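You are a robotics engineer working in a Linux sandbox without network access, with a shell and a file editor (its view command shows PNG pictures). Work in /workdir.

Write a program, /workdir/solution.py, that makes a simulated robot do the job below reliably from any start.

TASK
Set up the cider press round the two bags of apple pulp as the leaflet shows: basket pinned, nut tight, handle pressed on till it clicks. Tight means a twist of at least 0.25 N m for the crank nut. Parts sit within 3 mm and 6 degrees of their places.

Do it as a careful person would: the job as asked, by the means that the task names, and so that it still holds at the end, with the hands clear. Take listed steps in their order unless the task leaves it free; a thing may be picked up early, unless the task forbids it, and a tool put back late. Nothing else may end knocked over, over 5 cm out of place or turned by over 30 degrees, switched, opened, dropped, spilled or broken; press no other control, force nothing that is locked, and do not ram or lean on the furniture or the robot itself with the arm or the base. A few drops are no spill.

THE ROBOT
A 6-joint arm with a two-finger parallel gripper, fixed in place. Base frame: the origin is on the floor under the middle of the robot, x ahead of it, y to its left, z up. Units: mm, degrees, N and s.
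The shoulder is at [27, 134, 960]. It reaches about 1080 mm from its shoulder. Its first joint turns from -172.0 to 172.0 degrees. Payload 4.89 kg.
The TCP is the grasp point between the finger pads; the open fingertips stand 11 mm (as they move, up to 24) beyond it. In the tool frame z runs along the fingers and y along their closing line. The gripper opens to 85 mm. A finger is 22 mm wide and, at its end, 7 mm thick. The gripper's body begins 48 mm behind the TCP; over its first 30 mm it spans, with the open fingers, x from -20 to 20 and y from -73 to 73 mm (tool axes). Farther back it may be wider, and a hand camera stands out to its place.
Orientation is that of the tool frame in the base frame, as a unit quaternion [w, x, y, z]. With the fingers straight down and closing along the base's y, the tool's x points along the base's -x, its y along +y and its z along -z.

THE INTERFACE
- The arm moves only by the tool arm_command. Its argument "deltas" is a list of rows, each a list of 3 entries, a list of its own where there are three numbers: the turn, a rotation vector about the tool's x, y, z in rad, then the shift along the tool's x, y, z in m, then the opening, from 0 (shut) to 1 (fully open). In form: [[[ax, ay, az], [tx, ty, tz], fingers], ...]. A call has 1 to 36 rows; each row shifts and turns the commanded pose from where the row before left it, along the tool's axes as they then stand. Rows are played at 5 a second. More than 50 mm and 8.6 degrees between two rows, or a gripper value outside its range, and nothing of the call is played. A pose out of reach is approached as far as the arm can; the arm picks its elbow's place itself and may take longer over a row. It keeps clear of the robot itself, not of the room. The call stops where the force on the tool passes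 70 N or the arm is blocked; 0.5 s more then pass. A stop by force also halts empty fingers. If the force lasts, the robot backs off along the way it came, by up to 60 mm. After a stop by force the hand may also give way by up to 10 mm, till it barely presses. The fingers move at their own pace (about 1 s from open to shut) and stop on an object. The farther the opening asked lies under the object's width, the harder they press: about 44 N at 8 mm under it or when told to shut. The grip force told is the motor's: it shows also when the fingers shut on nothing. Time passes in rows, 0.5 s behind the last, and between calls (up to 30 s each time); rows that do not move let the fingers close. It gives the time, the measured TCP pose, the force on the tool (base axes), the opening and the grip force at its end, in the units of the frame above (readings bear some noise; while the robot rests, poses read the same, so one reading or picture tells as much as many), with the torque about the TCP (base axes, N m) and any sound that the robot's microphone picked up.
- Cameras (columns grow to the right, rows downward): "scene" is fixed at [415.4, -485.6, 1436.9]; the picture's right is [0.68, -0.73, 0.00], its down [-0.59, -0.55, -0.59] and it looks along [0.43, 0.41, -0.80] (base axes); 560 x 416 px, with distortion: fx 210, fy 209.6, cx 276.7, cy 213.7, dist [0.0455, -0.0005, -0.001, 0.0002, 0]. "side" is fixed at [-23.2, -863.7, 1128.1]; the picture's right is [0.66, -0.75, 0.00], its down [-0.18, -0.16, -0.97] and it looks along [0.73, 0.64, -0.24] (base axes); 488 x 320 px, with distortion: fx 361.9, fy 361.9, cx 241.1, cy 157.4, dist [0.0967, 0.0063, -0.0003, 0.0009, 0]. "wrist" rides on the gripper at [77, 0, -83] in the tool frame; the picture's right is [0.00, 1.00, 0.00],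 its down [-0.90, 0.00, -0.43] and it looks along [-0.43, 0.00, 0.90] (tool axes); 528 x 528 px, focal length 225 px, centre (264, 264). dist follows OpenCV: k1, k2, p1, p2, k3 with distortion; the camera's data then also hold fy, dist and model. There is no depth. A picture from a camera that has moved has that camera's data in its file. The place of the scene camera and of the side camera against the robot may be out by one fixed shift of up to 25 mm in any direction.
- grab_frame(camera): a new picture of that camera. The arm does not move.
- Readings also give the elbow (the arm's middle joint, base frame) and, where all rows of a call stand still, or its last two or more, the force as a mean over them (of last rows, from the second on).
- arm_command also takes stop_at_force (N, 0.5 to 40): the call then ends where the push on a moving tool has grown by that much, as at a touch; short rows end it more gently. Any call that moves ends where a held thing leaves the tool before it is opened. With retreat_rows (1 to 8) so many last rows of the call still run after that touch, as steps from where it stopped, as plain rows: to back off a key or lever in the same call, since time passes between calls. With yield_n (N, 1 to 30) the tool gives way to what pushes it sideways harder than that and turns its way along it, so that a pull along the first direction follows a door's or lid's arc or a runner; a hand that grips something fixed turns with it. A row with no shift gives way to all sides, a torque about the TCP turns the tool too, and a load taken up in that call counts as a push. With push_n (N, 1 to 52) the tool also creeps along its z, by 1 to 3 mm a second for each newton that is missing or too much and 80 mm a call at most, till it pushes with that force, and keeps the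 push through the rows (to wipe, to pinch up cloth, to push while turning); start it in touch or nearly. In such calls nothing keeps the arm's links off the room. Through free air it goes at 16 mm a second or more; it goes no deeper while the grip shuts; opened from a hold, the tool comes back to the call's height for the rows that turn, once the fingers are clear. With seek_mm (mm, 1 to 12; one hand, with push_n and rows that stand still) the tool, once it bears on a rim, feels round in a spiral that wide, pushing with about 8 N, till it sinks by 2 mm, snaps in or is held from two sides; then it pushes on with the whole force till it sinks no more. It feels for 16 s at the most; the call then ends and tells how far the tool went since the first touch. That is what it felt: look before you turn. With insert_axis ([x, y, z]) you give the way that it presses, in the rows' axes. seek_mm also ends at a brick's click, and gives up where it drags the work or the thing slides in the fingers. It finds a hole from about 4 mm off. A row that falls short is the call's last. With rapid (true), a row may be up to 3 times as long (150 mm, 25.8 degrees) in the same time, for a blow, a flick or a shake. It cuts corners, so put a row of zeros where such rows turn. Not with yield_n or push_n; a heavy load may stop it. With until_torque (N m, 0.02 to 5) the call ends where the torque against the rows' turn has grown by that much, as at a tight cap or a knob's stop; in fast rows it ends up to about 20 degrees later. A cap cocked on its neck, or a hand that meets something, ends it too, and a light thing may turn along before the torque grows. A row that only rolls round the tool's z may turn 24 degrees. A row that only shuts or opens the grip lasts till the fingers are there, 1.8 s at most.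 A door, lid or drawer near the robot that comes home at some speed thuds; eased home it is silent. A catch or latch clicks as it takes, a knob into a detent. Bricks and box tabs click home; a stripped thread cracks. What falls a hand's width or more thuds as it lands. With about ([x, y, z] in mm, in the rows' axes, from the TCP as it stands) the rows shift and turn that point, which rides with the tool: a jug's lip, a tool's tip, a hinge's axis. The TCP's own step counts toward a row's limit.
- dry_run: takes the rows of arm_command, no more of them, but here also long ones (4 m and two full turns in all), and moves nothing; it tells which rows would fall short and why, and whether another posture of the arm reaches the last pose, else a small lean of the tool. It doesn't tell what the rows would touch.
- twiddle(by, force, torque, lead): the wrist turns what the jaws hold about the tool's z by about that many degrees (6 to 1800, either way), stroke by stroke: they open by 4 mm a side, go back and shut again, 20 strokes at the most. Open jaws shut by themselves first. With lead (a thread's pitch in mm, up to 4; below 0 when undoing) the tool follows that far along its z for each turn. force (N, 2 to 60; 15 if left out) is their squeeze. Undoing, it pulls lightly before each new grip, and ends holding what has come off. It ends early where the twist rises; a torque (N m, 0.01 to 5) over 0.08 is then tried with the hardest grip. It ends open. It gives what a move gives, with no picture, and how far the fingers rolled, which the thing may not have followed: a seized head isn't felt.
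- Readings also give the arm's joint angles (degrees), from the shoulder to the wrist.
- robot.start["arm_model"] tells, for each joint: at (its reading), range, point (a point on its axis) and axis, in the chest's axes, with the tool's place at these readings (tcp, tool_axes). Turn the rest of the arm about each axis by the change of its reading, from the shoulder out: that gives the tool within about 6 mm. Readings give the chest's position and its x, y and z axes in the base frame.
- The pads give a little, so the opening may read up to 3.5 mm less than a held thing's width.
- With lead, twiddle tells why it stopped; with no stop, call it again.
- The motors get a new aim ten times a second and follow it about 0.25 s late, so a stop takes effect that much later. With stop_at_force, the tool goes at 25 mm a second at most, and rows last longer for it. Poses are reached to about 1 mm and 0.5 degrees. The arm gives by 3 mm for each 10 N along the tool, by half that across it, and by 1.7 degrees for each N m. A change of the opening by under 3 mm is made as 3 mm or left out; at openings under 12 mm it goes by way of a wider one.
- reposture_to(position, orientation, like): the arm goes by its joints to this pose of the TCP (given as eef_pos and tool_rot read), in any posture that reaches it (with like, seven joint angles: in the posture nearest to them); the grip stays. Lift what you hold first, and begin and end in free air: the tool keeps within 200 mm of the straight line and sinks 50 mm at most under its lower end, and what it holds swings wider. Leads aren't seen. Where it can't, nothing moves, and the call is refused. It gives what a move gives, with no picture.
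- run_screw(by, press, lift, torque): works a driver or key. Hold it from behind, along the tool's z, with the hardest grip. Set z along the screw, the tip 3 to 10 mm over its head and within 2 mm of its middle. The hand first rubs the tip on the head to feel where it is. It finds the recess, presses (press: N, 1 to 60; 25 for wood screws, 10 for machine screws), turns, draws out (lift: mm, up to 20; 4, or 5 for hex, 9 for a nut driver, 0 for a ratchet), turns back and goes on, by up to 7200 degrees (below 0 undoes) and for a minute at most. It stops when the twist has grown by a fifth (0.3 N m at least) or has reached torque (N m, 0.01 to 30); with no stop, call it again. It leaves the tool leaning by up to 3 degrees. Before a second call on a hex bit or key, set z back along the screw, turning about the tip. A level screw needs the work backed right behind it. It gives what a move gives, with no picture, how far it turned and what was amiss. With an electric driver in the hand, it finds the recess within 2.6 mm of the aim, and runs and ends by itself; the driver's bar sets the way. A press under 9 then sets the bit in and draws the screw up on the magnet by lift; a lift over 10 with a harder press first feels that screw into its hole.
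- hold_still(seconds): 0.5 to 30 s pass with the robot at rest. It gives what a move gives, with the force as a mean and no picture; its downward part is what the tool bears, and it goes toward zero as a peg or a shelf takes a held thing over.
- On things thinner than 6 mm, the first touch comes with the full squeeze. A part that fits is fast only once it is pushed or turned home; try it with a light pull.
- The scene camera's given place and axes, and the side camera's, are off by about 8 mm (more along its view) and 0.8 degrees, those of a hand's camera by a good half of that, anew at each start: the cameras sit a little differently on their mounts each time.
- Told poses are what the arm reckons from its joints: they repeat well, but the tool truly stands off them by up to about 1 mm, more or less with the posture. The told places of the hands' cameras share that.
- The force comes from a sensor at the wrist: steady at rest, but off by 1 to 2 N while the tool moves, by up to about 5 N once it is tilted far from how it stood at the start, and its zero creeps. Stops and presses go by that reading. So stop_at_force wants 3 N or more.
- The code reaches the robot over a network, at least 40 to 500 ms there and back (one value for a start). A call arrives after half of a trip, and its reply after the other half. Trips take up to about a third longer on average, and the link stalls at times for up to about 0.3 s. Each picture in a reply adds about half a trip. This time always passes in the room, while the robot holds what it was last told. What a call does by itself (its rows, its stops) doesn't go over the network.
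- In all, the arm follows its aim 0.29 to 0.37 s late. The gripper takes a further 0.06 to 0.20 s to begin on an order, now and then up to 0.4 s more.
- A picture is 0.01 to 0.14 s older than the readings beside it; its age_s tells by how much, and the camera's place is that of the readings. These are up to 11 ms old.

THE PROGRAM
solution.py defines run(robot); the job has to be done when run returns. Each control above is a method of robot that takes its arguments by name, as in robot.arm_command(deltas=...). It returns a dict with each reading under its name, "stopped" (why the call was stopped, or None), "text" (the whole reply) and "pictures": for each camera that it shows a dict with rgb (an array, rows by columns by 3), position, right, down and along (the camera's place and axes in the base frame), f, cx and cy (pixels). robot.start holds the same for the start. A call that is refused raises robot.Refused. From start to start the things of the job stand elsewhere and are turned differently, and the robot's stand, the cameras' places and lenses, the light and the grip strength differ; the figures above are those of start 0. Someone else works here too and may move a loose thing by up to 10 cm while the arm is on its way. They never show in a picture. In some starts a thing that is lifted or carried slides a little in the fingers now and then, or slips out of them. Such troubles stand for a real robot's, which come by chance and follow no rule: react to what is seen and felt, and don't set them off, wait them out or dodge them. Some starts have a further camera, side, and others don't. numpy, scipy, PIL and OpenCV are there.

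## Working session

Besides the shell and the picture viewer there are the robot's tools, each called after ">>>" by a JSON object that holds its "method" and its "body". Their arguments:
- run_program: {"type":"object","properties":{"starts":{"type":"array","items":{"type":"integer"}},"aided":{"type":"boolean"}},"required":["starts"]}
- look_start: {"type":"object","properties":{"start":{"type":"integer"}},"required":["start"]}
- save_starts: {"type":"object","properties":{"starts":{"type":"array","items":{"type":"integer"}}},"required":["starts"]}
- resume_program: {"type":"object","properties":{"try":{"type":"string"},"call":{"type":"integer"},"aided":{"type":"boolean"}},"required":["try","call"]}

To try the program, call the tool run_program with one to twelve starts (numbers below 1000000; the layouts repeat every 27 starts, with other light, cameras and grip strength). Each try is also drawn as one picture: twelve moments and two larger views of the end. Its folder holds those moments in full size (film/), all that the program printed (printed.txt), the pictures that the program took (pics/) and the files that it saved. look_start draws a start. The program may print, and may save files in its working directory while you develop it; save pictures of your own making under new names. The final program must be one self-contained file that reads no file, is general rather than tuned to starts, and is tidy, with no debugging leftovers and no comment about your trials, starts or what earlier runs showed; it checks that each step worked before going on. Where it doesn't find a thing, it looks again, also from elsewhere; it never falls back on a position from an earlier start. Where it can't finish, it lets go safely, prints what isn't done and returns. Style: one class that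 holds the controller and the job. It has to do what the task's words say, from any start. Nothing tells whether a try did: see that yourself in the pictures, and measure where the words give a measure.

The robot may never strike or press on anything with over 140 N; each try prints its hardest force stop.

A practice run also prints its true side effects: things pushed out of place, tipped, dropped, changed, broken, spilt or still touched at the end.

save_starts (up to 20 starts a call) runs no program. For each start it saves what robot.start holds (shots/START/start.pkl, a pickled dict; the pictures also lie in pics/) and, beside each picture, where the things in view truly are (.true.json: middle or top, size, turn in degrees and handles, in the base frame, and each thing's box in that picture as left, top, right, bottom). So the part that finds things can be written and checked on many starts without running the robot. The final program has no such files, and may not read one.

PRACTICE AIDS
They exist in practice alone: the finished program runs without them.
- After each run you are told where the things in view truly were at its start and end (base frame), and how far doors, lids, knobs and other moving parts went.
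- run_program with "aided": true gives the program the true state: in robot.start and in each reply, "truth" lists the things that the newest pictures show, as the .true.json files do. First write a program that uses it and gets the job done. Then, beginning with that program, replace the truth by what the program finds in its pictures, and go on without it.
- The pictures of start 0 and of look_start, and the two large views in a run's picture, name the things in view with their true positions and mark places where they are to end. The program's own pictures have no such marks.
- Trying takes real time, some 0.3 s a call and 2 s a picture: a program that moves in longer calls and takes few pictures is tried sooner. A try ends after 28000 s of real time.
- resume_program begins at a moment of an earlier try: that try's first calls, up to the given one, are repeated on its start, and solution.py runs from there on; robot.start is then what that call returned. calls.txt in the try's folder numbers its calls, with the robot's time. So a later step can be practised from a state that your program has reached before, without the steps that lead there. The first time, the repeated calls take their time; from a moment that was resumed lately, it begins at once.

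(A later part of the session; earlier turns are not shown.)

```bash
cd /workdir && cat src/c_vision.py src/d_search.py
```

```text
# ---------------------------------------------------------------- pictures and edges

def make_picture(data, opening, mount):
    told = rigid(frame(np.array([data["right"], data["down"], data["along"]]).T, data["position"]))
    pic = SimpleNamespace(soft=cv2.GaussianBlur(data["rgb"].astype(np.float32), (0, 0), 0.7), f=data["f"],
                          centre=np.array([data["cx"], data["cy"]]) - 0.5, told=told, paints=None)
    remount(pic, mount)
    mask = np.zeros(data["rgb"].shape[:2], np.uint8)
    for vertices, faces in finger_solids(opening) + housing_solids()[:1]:
        seen = apply(inv(CAMERA @ mount), vertices)
        seen[:, 2] = np.maximum(seen[:, 2], 5)
        for corners in np.round(pixels(pic, seen)[faces]).astype(np.int32):
            cv2.fillConvexPoly(mask, corners, 1)
    pic.hand = cv2.dilate(mask, np.ones((7, 7), np.uint8)) > 0
    return pic


def remount(pic, mount):
    pic.pose = pic.told @ mount
    pic.view = inv(pic.pose)


def pixels(pic, seen):
    """Picture coordinates of points given in the camera's frame."""
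    return seen[..., :2] / seen[..., 2:] * pic.f + pic.centre


def on_plane(pic, uv, height):
    """Where the rays through picture points meet a level plane (far away if they never do)."""
    xy = (np.asarray(uv, float) - pic.centre) / pic.f
    rays = np.concatenate([xy, np.ones_like(xy[..., :1])], -1) @ pic.pose[:3, :3].T
    return pic.pose[:3, 3] + rays * (height - pic.pose[2, 3]) / np.minimum(rays[..., 2:], -1e-3)


def in_view(pic, seen):
    """Which points of the camera's frame fall inside the picture and beside the hand."""
    uv = np.round(pixels(pic, np.c_[seen[:, :2], np.maximum(seen[:, 2], 1)])).astype(int)
    good = (seen[:, 2] > 20) & ((uv > 5) & (uv < np.array(pic.hand.shape[::-1]) - 6)).all(1)
    good[good] = ~pic.hand[uv[good, 1], uv[good, 0]]
    return good


def hidden(seen, placed):
    """Which points of the camera's frame lie behind any of the (shape, pose in that frame)."""
    behind = np.zeros(len(seen), bool)
    if not len(seen):
        return behind
    uv = seen[:, :2] / seen[:, 2:]
    low, high, sight = uv.min(0), uv.max(0), unit(seen)
    for shape, pose in placed:
        middle = apply(pose, shape.middle)
        if np.min(middle @ middle - np.maximum(sight @ middle, 0) ** 2) > shape.radius ** 2:
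            continue
        corners = apply(pose, shape.vertices)[shape.faces]
        facing = np.sum(shape.normals @ pose[:3, :3].T * corners[:, 0], 1) < -1e-3
        corners = corners[facing & (corners[:, :, 2].min(1) > 5)]
        flat = corners[..., :2] / corners[..., 2:]
        corners = corners[((flat.max(1) > low) & (flat.min(1) < high)).all(1)]
        if len(corners):
            share = np.linalg.inv(corners.transpose(0, 2, 1)).transpose(1, 0, 2).astype(np.float32) @ seen.T.astype(np.float32)
            behind |= ((share.min(0) > 0) & (share.sum(0) > 1 + 1 / seen[:, 2])).any(0)
    return behind


def visible_edges(pic, shape, pose, scene):
    """Indices of the shape's edge points that the picture should show."""
    local = pic.view @ pose
    to_eye = inv(local)[:3, 3] - shape.points
    left, right = np.sum(shape.left * to_eye, 1) > 0, np.sum(shape.right * to_eye, 1) > 0
    seen = apply(local, shape.points)
    index = np.flatnonzero((left != right) | (shape.crease & left))
    index = index[in_view(pic, seen[index])]
    return index[~hidden(seen[index], [(shape, local)] + [(s, pic.view @ p) for s, p in scene])]


def match_edges(pic, seen, tangents, reach):
    """Normals in the picture, offsets along them to the nearest strong edge, and those edges' weights."""
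    uv = pixels(pic, seen)
    along = pixels(pic, seen + tangents * 0.1) - uv
    along /= np.linalg.norm(along, axis=1, keepdims=True) + 1e-9
    normal = along[:, ::-1] * (1, -1)
    steps = np.arange(-reach - 1.5, reach + 1.6, 0.5)
    line = uv[:, None] + normal[:, None] * steps[:, None]
    profile = sum(cv2.remap(pic.soft, (line + along[:, None] * k).astype(np.float32), None, cv2.INTER_LINEAR,
                            borderMode=cv2.BORDER_REPLICATE) for k in (-1.2, 0, 1.2)) / 3
    slope = np.linalg.norm(profile[:, 2:] - profile[:, :-2], axis=2)
    peak = (slope[:, 1:-1] >= slope[:, :-2]) & (slope[:, 1:-1] > slope[:, 2:])
    merit = peak * np.minimum(slope[:, 1:-1], 25) * np.exp(-0.5 * (steps[2:-2] / (0.7 * reach)) ** 2)
    rows, k = np.arange(len(seen)), merit.argmax(1)
    before, top, after = slope[rows, k], slope[rows, k + 1], slope[rows, k + 2]
    offset = steps[k + 2] + 0.25 * (after - before) / np.maximum(2 * top - before - after, 1e-3) * peak[rows, k]
    return normal, offset, np.clip((top - 3) / 9, 0, 1) * peak[rows, k]


def edge_equations(pic, shape, pose, index, reach):
    """Weighted edge offsets, and their derivatives by a motion of the part (about its middle, in base
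    axes) and by a motion of the camera."""
    local = pic.view @ pose
    seen = apply(local, shape.points[index])
    normal, offset, weight = match_edges(pic, seen, shape.tangents[index] @ local[:3, :3].T, reach)
    pull = np.c_[normal, -np.sum(normal * seen[:, :2], 1) / seen[:, 2]] * pic.f / seen[:, 2:]
    in_base = pull @ pic.pose[:3, :3].T
    lever = (shape.points[index] - shape.middle) @ pose[:3, :3].T
    return (offset, weight / (1 + (offset / (reach / 4)) ** 2),
            np.c_[in_base, np.cross(lever, in_base)], -np.c_[pull, np.cross(seen, pull)])


def moved(shape, pose, motion):
    middle = apply(pose, shape.middle)
    return rigid(shift(*middle) @ twist(motion) @ shift(*-middle) @ pose)


def freedom(shifts, turns, axes=np.eye(3)):
    """Stiffness of a pose that may be off by about so many mm and degrees along the given axes."""
    both = np.kron(np.eye(2), axes)
    return both @ np.diag(1 / np.r_[shifts, np.radians(turns)] ** 2) @ both.T * 4


ON_TABLE = freedom((30, 30, 0.1), (0.05, 0.05, 30))
ANYHOW = freedom((15, 15, 15), (25, 25, 25))


def fit(pics, shape, pose, stiffness, scene=(), reaches=(6, 4, 3, 2, 2)):
    """Moves the pose till the model's edges lie on the pictures'. Returns the pose, the share of edge
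    points that then match, and how many were in view."""
    total = np.zeros(6)
    if shape.round:
        spin = np.r_[0, 0, 0, pose[:3, 2]]
        stiffness = stiffness + 1e8 * np.outer(spin, spin)
    for step, reach in enumerate(reaches):
        if step % 2 == 0:
            shown = [(pic, visible_edges(pic, shape, pose, scene)) for pic in pics]
        terms = [edge_equations(pic, shape, pose, index, reach)[:3] for pic, index in shown if len(index)]
        if not terms:
            return pose, 0.0, 0
        offset, weight, rows = (np.concatenate(t) for t in zip(*terms))
        motion = np.linalg.solve(stiffness + rows.T @ (rows * weight[:, None]), rows.T @ (weight * offset) - stiffness @ total)
        total += motion
        pose = moved(shape, pose, motion)
    return pose, float(np.mean(weight)), len(weight)


def refit(pics, shape, pose, firm, loose, scene, guesses=()):
    """A fit close to the pose, or a wider one if that is clearly better."""
    close = fit(pics, shape, pose, firm, scene, (5, 3, 3, 2, 2))
    fits = [fit(pics, shape, guess, loose, scene, (12, 9, 6, 4, 3, 2, 2)) for guess in [pose, *guesses]]
    wide = max(((found, quality * min(1, count / (close[2] + 1)), count) for found, quality, count in fits), key=lambda f: f[1])
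    NOTE("refit %.2f %.2f" % (close[1], wide[1]), close[2], wide[2], "%.1f %.1f" % (gap(shape, close[0], pose), gap(shape, wide[0], pose)))
    return wide if wide[1] > max(0.3, close[1] + 0.07) else close


def calibrate(pics, parts, mount, reaches):
    """Fits the camera's mount, the table's height and the poses of the parts on it together.
    Returns the mount and how far the table is higher than was thought."""
    rise = 0.0
    for reach in reaches:
        size = 7 + 3 * len(parts)
        matrix, vector = np.diag([0.1] * 3 + [1e3] * 3 + [0.01] + [0.01, 0.01, 10] * len(parts)), np.zeros(size)
        for (k, part), pic in product(enumerate(parts), pics):
            index = visible_edges(pic, part.kind.shape, part.pose, [(p.kind.shape, p.pose) for p in parts if p is not part])
            if len(index):
                offset, weight, by_part, by_camera = edge_equations(pic, part.kind.shape, part.pose, index, reach)
                rows, columns = np.c_[by_camera, by_part[:, [2, 0, 1, 5]]], np.r_[0:7, 7 + 3 * k:10 + 3 * k]
                matrix[np.ix_(columns, columns)] += rows.T @ (rows * weight[:, None])
                vector[columns] += rows.T @ (weight * offset)
        step = np.linalg.solve(matrix, vector)
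        mount, rise = mount @ twist(step[:6]), rise + step[6]
        for part, (x, y, yaw) in zip(parts, step[7:].reshape(-1, 3)):
            part.pose = moved(part.kind.shape, part.pose, np.array([x, y, step[6], 0, 0, yaw]))
        for pic in pics:
            remount(pic, mount)
    return mount, rise


# ---------------------------------------------------------------- finding things

COLOUR_BINS = (30, 40, 12)


def ramp(x, low, high):
    return np.clip((x - low) / (high - low), 0, 1)


def paint(pic, table, spot):
    """Notes each pixel's colour and how well it matches each paint, taking the table round the spot as grey."""
    logs = np.log(pic.soft + 6)
    ground = on_plane(pic, np.stack(np.meshgrid(*[np.arange(n) for n in logs.shape[1::-1]]), -1)[::4, ::4], table)
    apart = np.where(pic.hand[::4, ::4], np.inf, np.linalg.norm(ground[..., :2] - spot[:2], axis=2))
    sample = logs[::4, ::4][apart <= max(300, np.quantile(apart, 0.1))]
    chroma = sample - sample[:, 1:2]
    plain = np.abs(chroma - np.median(chroma, 0)).max(1)
    red, green, blue = np.moveaxis(logs - np.median(sample[plain <= np.quantile(plain, 0.4)], 0), -1, 0)
    a, b, light = red - green + 0.08 * ramp(pic.soft[..., 0], 247, 253), blue - green, green  # red is clipped first
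    bright = min(0.15, np.quantile(light, 0.999) - 0.03)
    bins = ((a + 0.3) / 0.06, (b + 1.5) / 0.06, (light + 2.4) / 0.25)
    pic.colours = np.ravel_multi_index([c.astype(int) for c in bins], COLOUR_BINS, mode="clip").astype(np.int16)
    scarlet = ramp(a + b, 0.17, 0.32)
    warm = ramp(a - b, 0.1, 0.22) * (1 - scarlet)
    paints = {
        "blue": ramp(b - a, 0.15, 0.3), "red": scarlet, "black": ramp(-light, 0.3, 0.7) * (1 - scarlet),
        "white": ramp(light, min(0.03, bright - 0.04), bright) * ramp(a - b, 0.35, 0.25), "pulp": warm * ramp(a, 0.36, 0.26) * ramp(a, 0, 0.05),
        "gold": warm * ramp(a + b, 0, -0.08), "wood": warm * ramp(a, 0.08, 0.16),
        "brown": warm * ramp(a, 0.05, 0.12) * ramp(1.6 * a + b, -0.08, 0.02)}
    pic.paints = {name: match.astype(np.float16) for name, match in paints.items()}
    pic.paints["spout"] = pic.paints["blue"]  # apart, so that it decides which way the pan is turned


def shadow(points, eye, level):
    """Where points appear on a level plane, seen from the eye."""
    return eye[:2] + (points[..., :2] - eye[:2]) * (eye[2] - level) / np.maximum(eye[2] - points[..., 2:], 1)


def suspects(pic, shape, rests, table, scene, most):
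    """(score, pose) of the places on the table where the picture shows the shape's outline in its paints."""
    cell, eye = float(np.clip(shape.radius / 22, 1.5, 7)), pic.pose[:3, 3]
    n = int(min(1.5 * (eye[2] - table), 650) / cell)
    corner = eye[:2] - n * cell
    xs, ys = np.meshgrid(*[(c + np.arange(2 * n) * cell).astype(np.float32) for c in corner])
    seen = [xs * r[0] + ys * r[1] + np.float32(table * r[2] + r[3]) for r in pic.view[:3].astype(np.float32)]
    u, v = (seen[k] / np.maximum(seen[2], 1) * np.float32(pic.f) + np.float32(pic.centre[k]) for k in (0, 1))
    own = np.max([pic.paints[p].astype(np.float32) for p in shape.paints], 0) - 0.5
    own[pic.hand] = 0
    own[render(pic, scene)[1] > 0] = -0.25
    own = cv2.remap(own, u, v, cv2.INTER_LINEAR)
    size = int(shape.radius / cell) | 1
    patch = cv2.blur(np.maximum(own, 0), (size, size)) - cv2.blur(np.maximum(own, 0), (2 * size + 1, 2 * size + 1))
    rows, columns = np.nonzero((patch > 0.012) & (patch == cv2.dilate(patch, np.ones((size + 4, size + 4), np.uint8))))
    found = []
    for k in np.argsort(-patch[rows, columns])[:most]:
        spot = shadow(np.r_[corner + np.array([columns[k], rows[k]]) * cell, table], eye, table + shape.middle[2])
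        tries = [best_outline(own, corner, cell, eye, shape, shift(*spot, table) @ rest, table, 1.0) for rest in rests]
        tries = [best_outline(own, corner, cell, eye, shape, pose, table, 0.3)
                 for _, pose in sorted(tries, key=lambda t: -t[0])[:len(tries) // 2 + 1]]
        least = max(0.25, max(score for score, _ in tries) - 0.15)
        tries = [(score + fit([pic], shape, pose, ON_TABLE, (), (4, 3))[1], pose) for score, pose in tries if score > least]
        found += sorted(tries, key=lambda t: -t[0])[:2]
    return found


def best_outline(own, corner, cell, eye, shape, pose, table, play):
    """Slides the shape's outline about the pose over a top view of its paints; gives score and pose."""
    share = (apply(pose, shape.middle)[2] - table) / (eye[2] - table)
    points = np.vstack(list(shape.paints.values()))
    cells = np.round((shadow(apply(pose, points), eye, table) - corner) / cell).astype(int)
    low = cells.min(0) - 4
    width, depth = cells.max(0) + 5 - low
    play = int(play * shape.radius / cell)
    if max(width, depth) > 300:
        return 0, pose
    inside = np.zeros((depth, width), np.uint8)
    inside[cells[:, 1] - low[1], cells[:, 0] - low[0]] = 1
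    inside = cv2.morphologyEx(inside, cv2.MORPH_CLOSE, np.ones((5, 5), np.uint8))
    ring = cv2.dilate(inside, np.ones((7, 7), np.uint8)) - inside
    window = cv2.warpAffine(own, np.array([[1.0, 0, play - low[0]], [0, 1, play - low[1]]]), (width + 2 * play, depth + 2 * play))
    _, score, _, at = cv2.minMaxLoc(cv2.matchTemplate(window, (inside / inside.sum() - ring / ring.sum()).astype(np.float32), cv2.TM_CCORR))
    return score, shift(*(np.array(at) - play) * cell * (1 - share), 0) @ pose


def render(pic, scene):
    """For each pixel, the depth of the nearest thing and its number, counted from 1; 0 where there is none."""
    keys = np.full(pic.hand.shape, 64e4, np.float32)
    for number, (shape, pose) in enumerate(scene, 1):
        seen = apply(pic.view @ pose, shape.fine if distance(pose, pic.pose) < 250 or shape.radius > 150 else shape.medium)
        seen = seen[in_view(pic, seen)]
        u, v = np.round(pixels(pic, seen)).astype(int).T
        np.minimum.at(keys, (v, u), (np.round(seen[:, 2]) * 64 + number).astype(np.float32))
    return np.divmod(cv2.erode(keys, np.ones((3, 3), np.uint8)).astype(int), 64)


def learn_palettes(pics, scene):
    """Gives each shape of the scene the histogram of the colours it shows; returns that of the background."""
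    size = np.prod(COLOUR_BINS)
    counts = np.zeros((len(scene) + 1) * size)
    for pic in pics:
        number = render(pic, scene)[1]
        inner = (cv2.morphologyEx(number.astype(np.uint8), cv2.MORPH_GRADIENT, np.ones((5, 5), np.uint8)) == 0) & ~pic.hand
        counts += np.bincount(number[inner] * size + pic.colours[inner], minlength=len(counts))
    counts = gaussian_filter(counts.reshape(-1, *COLOUR_BINS), (0, 0.7, 0.7, 0.9)).reshape(-1, size) + 1e-9
    for shape, _ in scene:
        own = sum(count for count, (other, _) in zip(counts[1:], scene) if other is shape)
        shape.palette = own / own.sum()
    return counts[0] / counts[0].sum()


def colour_support(pics, shape, scene, background, table):
    """A function that tells how much the pictures speak for the shape's surface at points in space: its
    colours show there, and what else is known to be on that line of sight has others."""
    palettes, maps = np.array([background] + [background if s.palette is None else s.palette for s, _ in scene]), []
    for pic in pics:
        depth, number = render(pic, scene)
        odds = np.log((shape.palette[pic.colours] + 1e-4) / (palettes[number, pic.colours] + 1e-4))
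        odds = cv2.GaussianBlur(np.clip(odds, -3, 2).astype(np.float32), (0, 0), 1) * ~pic.hand
        maps.append((pic, depth.astype(np.float32), np.pad(odds[6:-6, 6:-6], 6)))

    def support(points, normals=None):
        total = -np.clip(table - 1 - points[:, 2], 0, 6) * len(maps) / 3
        for pic, depth, odds in maps:
            seen = apply(pic.view, points)
            seen[:, 2] = np.maximum(seen[:, 2], 1)
            u, v = np.clip(pixels(pic, seen) + 0.5, 0, np.array(odds.shape[::-1]) - 1).astype(int).T
            facing = 1 if normals is None else np.abs(np.sum(normals @ pic.pose[:3, :3] * unit(seen), 1))
            total += odds[v, u] * (seen[:, 2] < depth[v, u] + 3) * facing
        return total
    return support


def hunt(support, shape, region):
    """(score, pose) of the poses, any way up, that put the shape where the support is highest."""
    rng, values = np.random.default_rng(1), support(region)
    seeds = region[np.argsort(-values)[:min(1500, np.sum(values > 0.3 * values.max()))]]
    if not len(seeds):
        return []
    corners = shape.vertices[shape.faces] - shape.middle
    areas = np.linalg.norm(np.cross(corners[:, 1] - corners[:, 0], corners[:, 2] - corners[:, 0]), axis=1)
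    faces = np.searchsorted(np.cumsum(areas), (np.arange(150) + 0.5) / 150 * areas.sum())
    points = np.einsum("nk,nki->ni", rng.dirichlet((1, 1, 1), len(faces)), corners[faces])
    spins = Rotation.from_quat(rng.normal(size=(8000, 4))).as_matrix()
    middles = rng.choice(seeds, len(spins)) - np.einsum("nij,nj->ni", spins, rng.choice(points, len(spins)))

    def rate(spins, middles):
        turned, normals = (v @ spins.transpose(0, 2, 1) for v in (points, shape.normals[faces]))
        return support((turned + middles[:, None]).reshape(-1, 3), normals.reshape(-1, 3)).reshape(len(spins), -1).mean(1)

    scores = rate(spins, middles)
    for keep, rounds, stride in ((1200, 12, 0.35), (300, 40, 0.2), (100, 50, 0.08)):
        best = np.argsort(-scores)[:keep]
        spins, middles, scores = spins[best], middles[best], scores[best]
        for _ in range(rounds):
            step = rng.normal(size=(keep, 6)) * rng.random((keep, 2)).repeat(3, 1) * stride
            spun, shifted = Rotation.from_rotvec(1.5 * step[:, 3:]).as_matrix() @ spins, middles + step[:, :3] * shape.radius
            rates = rate(spun, shifted)
            better = rates > scores
            spins[better], middles[better], scores[better] = spun[better], shifted[better], rates[better]
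    return [(score, frame(spin, middle) @ shift(*-shape.middle)) for score, spin, middle in zip(scores, spins, middles)]


def paint_match(pics, shape, pose, scene):
    """How well the pictures show the shape's paints where they should; the worst paint counts most."""
    shares = []
    for name, points in shape.paints.items():
        values = []
        for pic in pics:
            seen = apply(pic.view @ pose, points[::len(points) // 150 + 1])
            seen = seen[in_view(pic, seen)]
            seen = seen[~hidden(seen, [(s, pic.view @ p) for s, p in [(shape, pose), *scene]])]
            u, v = np.round(pixels(pic, seen)).astype(int).T
            values += pic.paints[name][v, u].tolist()
        if len(values) > 4:
            shares.append(np.mean(values))
    return float(np.sqrt(np.mean(shares) * np.min(shares))) if shares else 0.0


def gap(shape, a, b):
    """How far apart two poses of a shape put its outermost points."""
    if shape.round:
        ends = [(0, 0, 0), (0, 0, 2 * max(shape.middle[2], shape.radius / 2))]
        return np.linalg.norm(apply(a, ends) - apply(b, ends), axis=1).max()
    return np.linalg.norm(apply(a, shape.vertices) - apply(b, shape.vertices), axis=1).max()


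def overlaps(shape, pose, scene):
    """Whether a shape at this pose would share its room with another thing."""
    points = apply(pose, shape.coarse)
    points = points[points[:, 2] > points[:, 2].min() + 3.5]
    near = [apply(p, s.medium) for s, p in scene
            if np.linalg.norm(apply(p, s.middle) - apply(pose, shape.middle)) < s.radius + shape.radius]
    return bool(near) and np.mean(cKDTree(np.vstack(near)).query(points)[0] < 3) > 0.2


def landmarks(pics):
    """Points in space that are seen alike in two pictures taken one after the other."""
    sift, points = cv2.SIFT_create(contrastThreshold=0.02), [np.zeros((0, 3))]
    features = [sift.detectAndCompute(p.soft.mean(2).astype(np.uint8), (~p.hand).astype(np.uint8)) for p in pics]
    for a, b, (keys_a, codes_a), (keys_b, codes_b) in zip(pics, pics[1:], features, features[1:]):
        if min(len(keys_a), len(keys_b)) < 10:
            continue
        matches = cv2.BFMatcher(crossCheck=True).match(codes_a, codes_b)
        uv = np.array([(keys_a[m.queryIdx].pt, keys_b[m.trainIdx].pt) for m in matches])
        u, v = (unit(np.c_[(uv[:, k] - p.centre) / p.f, np.ones(len(uv))] @ p.pose[:3, :3].T) for k, p in enumerate((a, b)))
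        base, normal = b.pose[:3, 3] - a.pose[:3, 3], np.cross(u, v)
        sine = np.linalg.norm(normal, axis=1) + 1e-9
        depth = np.sum(np.cross(base, v) * normal, 1) / sine ** 2
        good = (sine > 0.1) & (np.abs(normal @ base) / sine < 3) & (depth > 100)
        points.append(a.pose[:3, 3] + u[good] * depth[good, None])
    return np.vstack(points)


def leaflet_pose(points, table):
    """The pose of the sloping sheet that most of the points above the table lie on, and their number."""
    points = points[(points[:, 2] > table + 25) & (points[:, 2] < table + 270)]
    best = (0, None)
    for yaw in np.arange(-180, 180, 1.0) if len(points) else ():
        x, y, z = apply(turn("z", -yaw), points).T
        foot = x - (z - table) / np.tan(np.radians(LEAFLET_SLOPE))
        level = (np.abs(foot[:, None] - foot) < 4) & (np.abs(y[:, None] - y) < 330)
        on = level[level.sum(1).argmax()]
        if on.sum() > best[0]:
            side = np.mean(np.quantile(y[on], (0.01, 0.99)))
            best = (on.sum(), turn("z", yaw) @ shift(np.median(foot[on]), side, table))
    return best
```

```bash
cd /workdir && cat src/e_reach.py && cat dev/wrap.py dev/m_job.py
```

```text
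# ---------------------------------------------------------------- reach and room

SHOULDER = np.array([60.0, 0.0, 960.0])  # where the first two axes meet
STRETCH, ROLL = 812.0, 170.0
TIGHT, NEAR, CLEAR, WIDE = 1, 5, 8, 13  # margins round things in a height map


def wrist(position, z):
    """For a TCP position and tool direction: the wrist's centre, its middle axis, the arm plane's normal,
    and how far the two long links are stretched."""
    centre = position - 242 * z
    x, y, height = centre - SHOULDER
    first = math.atan2(y, x) - math.asin(134 / max(math.hypot(x, y), 134))
    c, s = math.cos(first), math.sin(first)
    axis = np.array([-z[2] * c, -z[2] * s, z[0] * c + z[1] * s])
    axis /= math.sqrt(axis @ axis)
    return centre, axis, np.array([-s, c, 0]), math.hypot((x - 100 * axis[0]) * c + (y - 100 * axis[1]) * s, height - 100 * axis[2])


def roll_of(tool):
    axis = wrist(tool[:3, 3], tool[:3, 2])[1]
    return math.degrees(math.atan2(axis @ tool[:3, 1], -axis @ tool[:3, 0]))


def strain(tool):
    """What a pose costs in lean and in nearness to the arm's limits; infinite where it can't be had."""
    if tool[2, 2] > -0.4:
        return np.inf
    stretch, roll = wrist(tool[:3, 3], tool[:3, 2])[3], abs(roll_of(tool))
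    if not 200 < stretch < STRETCH or roll > ROLL:
        return np.inf
    return 3 * (1 + tool[2, 2]) + (max(0, stretch - 770) / 35) ** 2 + (roll / 250) ** 2 + max(0, roll - 155) / 10


def stance(tool):
    """A pose as bearing, radius, height, outward and sideways tilt, and the last joint's angle."""
    x, y, _ = tool[:3, 3] - SHOULDER
    bearing = heading((x, y))
    return np.r_[bearing, math.hypot(x, y), tool[2, 3], (turn("z", -bearing) @ tool)[:2, 2], roll_of(tool)]


def posture(bearing, radius, height, out, side, roll):
    swing = turn("z", bearing)
    position = apply(swing, (radius, 0, height)) + SHOULDER * (1, 1, 0)
    z = apply(swing, (out, side, -math.sqrt(1 - out * out - side * side)))
    x = -wrist(position, z)[1]
    return frame(np.array([x, np.cross(z, x), z]).T, position) @ turn("z", roll)


def within_reach(way):
    """A stance, drawn in toward the robot till the arm reaches it."""
    way = np.array(way, float)
    while way[1] > 300 and wrist(*posture(*way)[:3, [3, 2]].T)[3] > STRETCH - 2:
        way[1] -= 3
    return way


@lru_cache(None)
def hand_points(opening):
    """Surface points of the fingers, as far out as they come when they shut, and of the housing."""
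    pads = [box(-11, 11, s * opening / 2, s * (opening / 2 + 7), fingertip(opening) - 38, fingertip(max(0, opening - 12)) - 0.3)
            for s in (-1, 1)]
    return np.vstack([skin(pads, 2.2), skin(finger_solids(opening)[2:], 6)]), skin(housing_solids(), 9)


BALL = unit([(math.cos(a), math.sin(a), z) for a in np.arange(10) * np.pi / 5 for z in (0, -0.8)] + [(0, 0, -1)])


def arm_points(tool):
    """Points on the underside of the wrist and of the forearm's outer part."""
    centre, axis, normal, _ = wrist(tool[:3, 3], tool[:3, 2])
    fore = centre - 100 * axis - 127 * normal
    corners = np.array([centre + 80 * tool[:3, 2], centre, centre - 100 * axis, fore, fore + 0.4 * (SHOULDER - fore)])
    along = np.linspace(0, 4, 25)
    middles = np.array([np.interp(along, range(5), c) for c in corners.T]).T
    return (middles[:, None] + 52 * BALL).reshape(-1, 3)


def height_map(scene, table, fence=np.array([[0, 0, -1.0]])):
    """The things' tops on a 1 mm grid, widened by each of the margins, and the lines that bound the known ground."""
    points = np.vstack([apply(pose, shape.fine) for shape, pose in scene])
    corner = points[:, :2].min(0) - 20
    cells = np.round(points[:, :2] - corner).astype(int)
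    top, levels = np.full(cells.max(0) + 20, table, np.float32), {}
    np.maximum.at(top, tuple(cells.T), points[:, 2].astype(np.float32))
    for margin in range(1, WIDE + 1):
        top = cv2.dilate(top, cv2.getStructuringElement(cv2.MORPH_CROSS if margin % 2 else cv2.MORPH_RECT, (3, 3)))
        if margin in (TIGHT, NEAR, CLEAR, WIDE):
            levels[margin] = top
    return SimpleNamespace(corner=corner - 0.5, levels=levels, last=np.array(top.shape) - 1, fence=fence, efforts={})


def intrusion(heights, margin, points):
    """How far the points would have to rise to be above everything."""
    i, j = np.clip((points[:, :2] - heights.corner).astype(int), 0, heights.last).T
    return float(np.max(heights.levels[margin][i, j] - points[:, 2]))


def headroom(tool, opening, heights, load=None):
    """How far the tool has to rise for the hand, its load (points in the tool's frame) and the arm to travel freely."""
    points = np.vstack(hand_points(round(opening)) + (() if load is None else (load,)))
    return 14 + max(intrusion(heights, CLEAR, apply(tool, points)), intrusion(heights, WIDE, arm_points(tool)) - 8)


def effort(tool, opening, heights, load=None):
    """What it costs to bring the hand straight down to a pose; infinite if it would touch something."""
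    key = (opening, *np.round(tool[:3, 1:] * (30, 30, 2)).ravel())
    if key not in heights.efforts:
        heights.efforts[key] = strain(tool)
        if np.isfinite(heights.efforts[key]):
            heights.efforts[key] += crowding(tool, opening, heights)
        if np.isfinite(heights.efforts[key]):
            heights.efforts[key] += 0.3 * strain(raised(tool, max(20, headroom(tool, opening, heights, load))))
    return heights.efforts[key]


def crowding(tool, opening, heights):
    fingers, housing = (apply(tool, points) for points in hand_points(round(opening)))
    if intrusion(heights, TIGHT, fingers) > -0.3 or intrusion(heights, NEAR, housing) > -4:
        return np.inf
    links = arm_points(tool)
    arm, astray = intrusion(heights, WIDE, links), np.max(links[:150, :2] @ heights.fence[:, :2].T + heights.fence[:, 2])
    if arm > -3:
        return np.inf
    return (0.7 * (intrusion(heights, NEAR, fingers) > 0) + 0.3 * (intrusion(heights, WIDE, fingers) > 0)
            + 0.7 * (intrusion(heights, WIDE, housing) > -10) + 0.7 * (arm > -20) + max(0, astray - 100) / 60)


def route(start, goal, opening, heights, load):
    """Poses from start to goal round the robot's axis, lifted over what is in the way. A load is kept low."""
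    a, b = stance(start), stance(goal)
    span = np.abs(b - a) / (500 / max(a[1], b[1]), 10, np.inf, 0.035, 0.035, 4)
    way = np.linspace(a, b, int(span.max()) + 2)
    need = np.full(len(way), max(a[2], b[2]) if load is None else min(a[2], b[2]))
    for _ in range(3):
        need = np.maximum(need, [w[2] + headroom(posture(*w), opening, heights, load) for w in way])
        wide = maximum_filter1d(need, 5)
        way[:, 2] = np.minimum(np.maximum.accumulate(wide), np.maximum.accumulate(wide[::-1])[::-1])
        drawn = np.array([within_reach(w) for w in way])
        if np.array_equal(drawn, way):
            break
        way = drawn
    dense = [start]
    for pose in [posture(*w) for w in way] + [goal]:
        rise = pose[2, 3] - dense[-1][2, 3]
        corner = raised(dense[-1], rise) if rise > 0 else raised(pose, -rise)
        if abs(rise) > 8 and np.isfinite(strain(corner)):
            dense += between(dense[-1], corner, 8, 3.5)
        dense += between(dense[-1], pose, 8, 3.5)
    poses = [start]
    for pose, beyond in zip(dense[1:], dense[2:]):
        if distance(poses[-1], beyond) > (40 if load is None else 28) or angle_between(poses[-1], beyond) > 8:
            poses.append(pose)
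    return poses[1:] + [goal]


def grasps(kind, pose, table, makeshift=False, skews=(0,)):
    """The ways to take a thing that lies so: the tool's pose in its frame, its own in the tool's when held,
    width, opening and cost. A skewed grasp turns the thing on the table as the fingers shut."""
    own, found = height_map([(kind.shape, pose)], table), []
    for at, across, width, depth, cost in kind.grips[0] + (kind.grips[1] if makeshift else []):
        at, across = apply(pose, at), pose[:3, :3] @ across
        slope = abs(across[2])
        depth = min(depth, at[2] - table - 1.4 - slope * (width / 2 + 7))
        if slope > (0.7 if makeshift else 0.12) or depth < 1:
            continue
        down = unit(across * across[2] - (0, 0, 1))
        for y, lean, skew in product((across, -across), range(-60, 61, 5), skews):
            square = frame(np.array([np.cross(y, down), y, down]).T) @ turn("y", -lean)
            square[:3, 3] = at - square[:3, :3] @ pad_contact(lean, depth, width)
            tool = shift(*at) @ turn("z", skew) @ shift(*-at) @ square
            for spare, extra in ((14, 0), (8, 0.5)) if slope < 0.3 else ((24, 0), (16, 0.5)):
                opening = min(85, width + spare + abs(skew))
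                fingers, housing = (apply(tool, points) for points in hand_points(round(opening)))
                if intrusion(own, TIGHT, fingers) < -0.3 and intrusion(own, NEAR, housing) < -4:
                    found.append(SimpleNamespace(tool=inv(pose) @ tool, in_hand=inv(square) @ pose, width=width, opening=opening,
                                                 cost=cost + extra + 3 * slope + abs(skew) / 12))
    return found


def squared(offset):
    """What is left of a thing's offset in the tool's frame once the pads have centred and squared it."""
    return shift(offset[0, 3], 0, offset[2, 3]) @ turn("y", heading(offset[[2, 0], 2]))


def pad_contact(lean, depth, width):
    """The middle of the level line across a leaning pad that lies so far above its lowest corner."""
    s, c = abs(math.sin(math.radians(lean))), math.cos(math.radians(lean))
    back, aside = (0, 11 - depth / s) if depth < 22 * s else ((depth - 22 * s) / c, -11)
    return np.array([math.copysign((11 + aside) / 2, lean), 0, fingertip(width) - (depth / c + back) / 2])


import pickle, time, traceback, sys
np.set_printoptions(precision=1, suppress=True, linewidth=170)
class Recorder:
    def __init__(s, robot):
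        s.r, s.start, s.Refused, s.log, s.truth, s.out = robot, robot.start, robot.Refused, [('start', {}, robot.start)], None, open('log.txt', 'w')
        s.t = 0
    def __getattr__(s, name):
        def call(**k):
            o = getattr(s.r, name)(**k)
            s.log.append((name, k, o))
            if o.get('truth') is not None: s.truth = o['truth']
            if 'time' in o: s.t = o['time']
            if name != 'grab_frame':
                opt = {a: b for a, b in k.items() if a != 'deltas'}
                s.note('   ', name[:3], len(k.get('deltas', [])), opt or '', *o.get('eef_pos'), 'F', *o.get('contact_force'), 'T', o.get('wrist_torque')[2], 'o', o.get('opening'), o.get('finger_force'), 'q7', o['joint angles'][-1] if 'joint angles' in o else '', (o.get('stopped') or '')[11:45], *[l for l in o.get('text', '').split('chest axes')[-1].split('\n')[1:] if not l.startswith('stopped in')])
            else: s.note('    pic', sum(n == 'grab_frame' for n, _, _ in s.log) - 1)
            return o
        return call
    def note(s, *a):
        print('%3d %5.1f' % (len(s.log) - 1, s.t), *a, file=s.out, flush=True)
class Traced(CiderPress):
    shots = []
    def look(self):
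        pic = super().look()
        self.shots.append(dict(call=len(self.robot.log) - 1, mount=self.mount, table=self.table, opening=self.reply['opening'], things=None))
        if len(self.shots) > 1: self.shots[-2]['things'] = self.state()
        return pic
    drop_in, dice = None, None
    def take(self, thing, grasp):
        self.drop_in = None
        ok = super().take(thing, grasp)
        self.dice = self.dice or np.random.default_rng(int(self.robot.start['pictures']['wrist']['rgb'].sum()))
        if ok and self.dice.random() < DROPS: self.drop_in = int(self.dice.integers(6, 45))
        return ok
    def screw(self, nut):
        self.drop_in = None
        return super().screw(nut)
    def play(self, poses, **k):
        if self.shots and self.shots[-1]['things'] is None: self.shots[-1]['after'] = self.shots[-1].get('after') or self.state()
        if self.held is not None and self.drop_in is not None:
            if len(poses) > self.drop_in:
                n, self.drop_in, jaws = self.drop_in, None, self.jaws
                if n and not super().play(poses[:n], **k): return False
                NOTE('INJECTED DROP')
                self.set_jaws(self.held.width + 10); self.play([self.aim] * 2); self.set_jaws(jaws)
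                return super().play(poses[n:], **k)
            self.drop_in -= len(poses)
        return super().play(poses, **k)
    snaps = []
    KEEP = ('mount', 'table', 'middle', 'area', 'aim', 'jaws', 'clicks')
    def advance(self, step):
        NOTE('snap', len(self.snaps))
        self.snaps.append(pickle.dumps(dict(call=len(self.robot.log) - 1, things=[{a: (b.name if a == 'kind' else b and [s is b for s in self.steps].index(True) if a == 'step' else b) for a, b in vars(t).items()} for t in self.things],
            **{a: getattr(self, a) for a in self.KEEP})))
        return super().advance(step)
    def palettes(self):
        return dict(background=self.background, **{n: k.shape.palette for n, k in self.kit.items()})
    def survey(self):
        if not RESUME:
            super().survey(); self.first = self.state()
            print('table %.1f' % self.table, [t.kind.name for t in self.things if t.pose is None])
            return
        import base64, zlib
        snap, pal = pickle.loads(zlib.decompress(base64.b64decode(RESUME)))
        self.restore(pickle.loads(snap), pal)
    def restore(self, d, pal):
        for a in self.KEEP: setattr(self, a, d[a])
        for x in d['things']:
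            t = self.add(x['kind']); vars(t).update({a: b for a, b in x.items() if a not in ('kind', 'step')})
            if x['step'] is not None: t.step = self.steps[x['step']]; t.step.thing = t
        self.pan, self.background = self.things[0], pal['background']
        for n, k in self.kit.items(): k.shape.palette = pal[n]
    def state(self):
        return [(t.kind.name, None if t.pose is None else t.pose.copy()) for t in self.things]
def NOTE(*a): REC.note(*a)
def run(robot):
    global REC
    REC = Recorder(robot); c = Traced(REC); t0 = time.time()
    try: main(c)
    except Exception: traceback.print_exc(file=sys.stdout)
    pickle.dump(dict(log=REC.log, shots=c.shots, things=c.state(), mount=c.mount, table=c.table, area=c.area, snaps=c.snaps, palettes=c.palettes(), survey=getattr(c, "first", None)), open('rec.pkl', 'wb'))
    print('real %.0f cpu %.0f calls %d pics %d' % (time.time() - t0, time.process_time(), len(REC.log), len(c.shots)))
def main(c):
    c.run()
```

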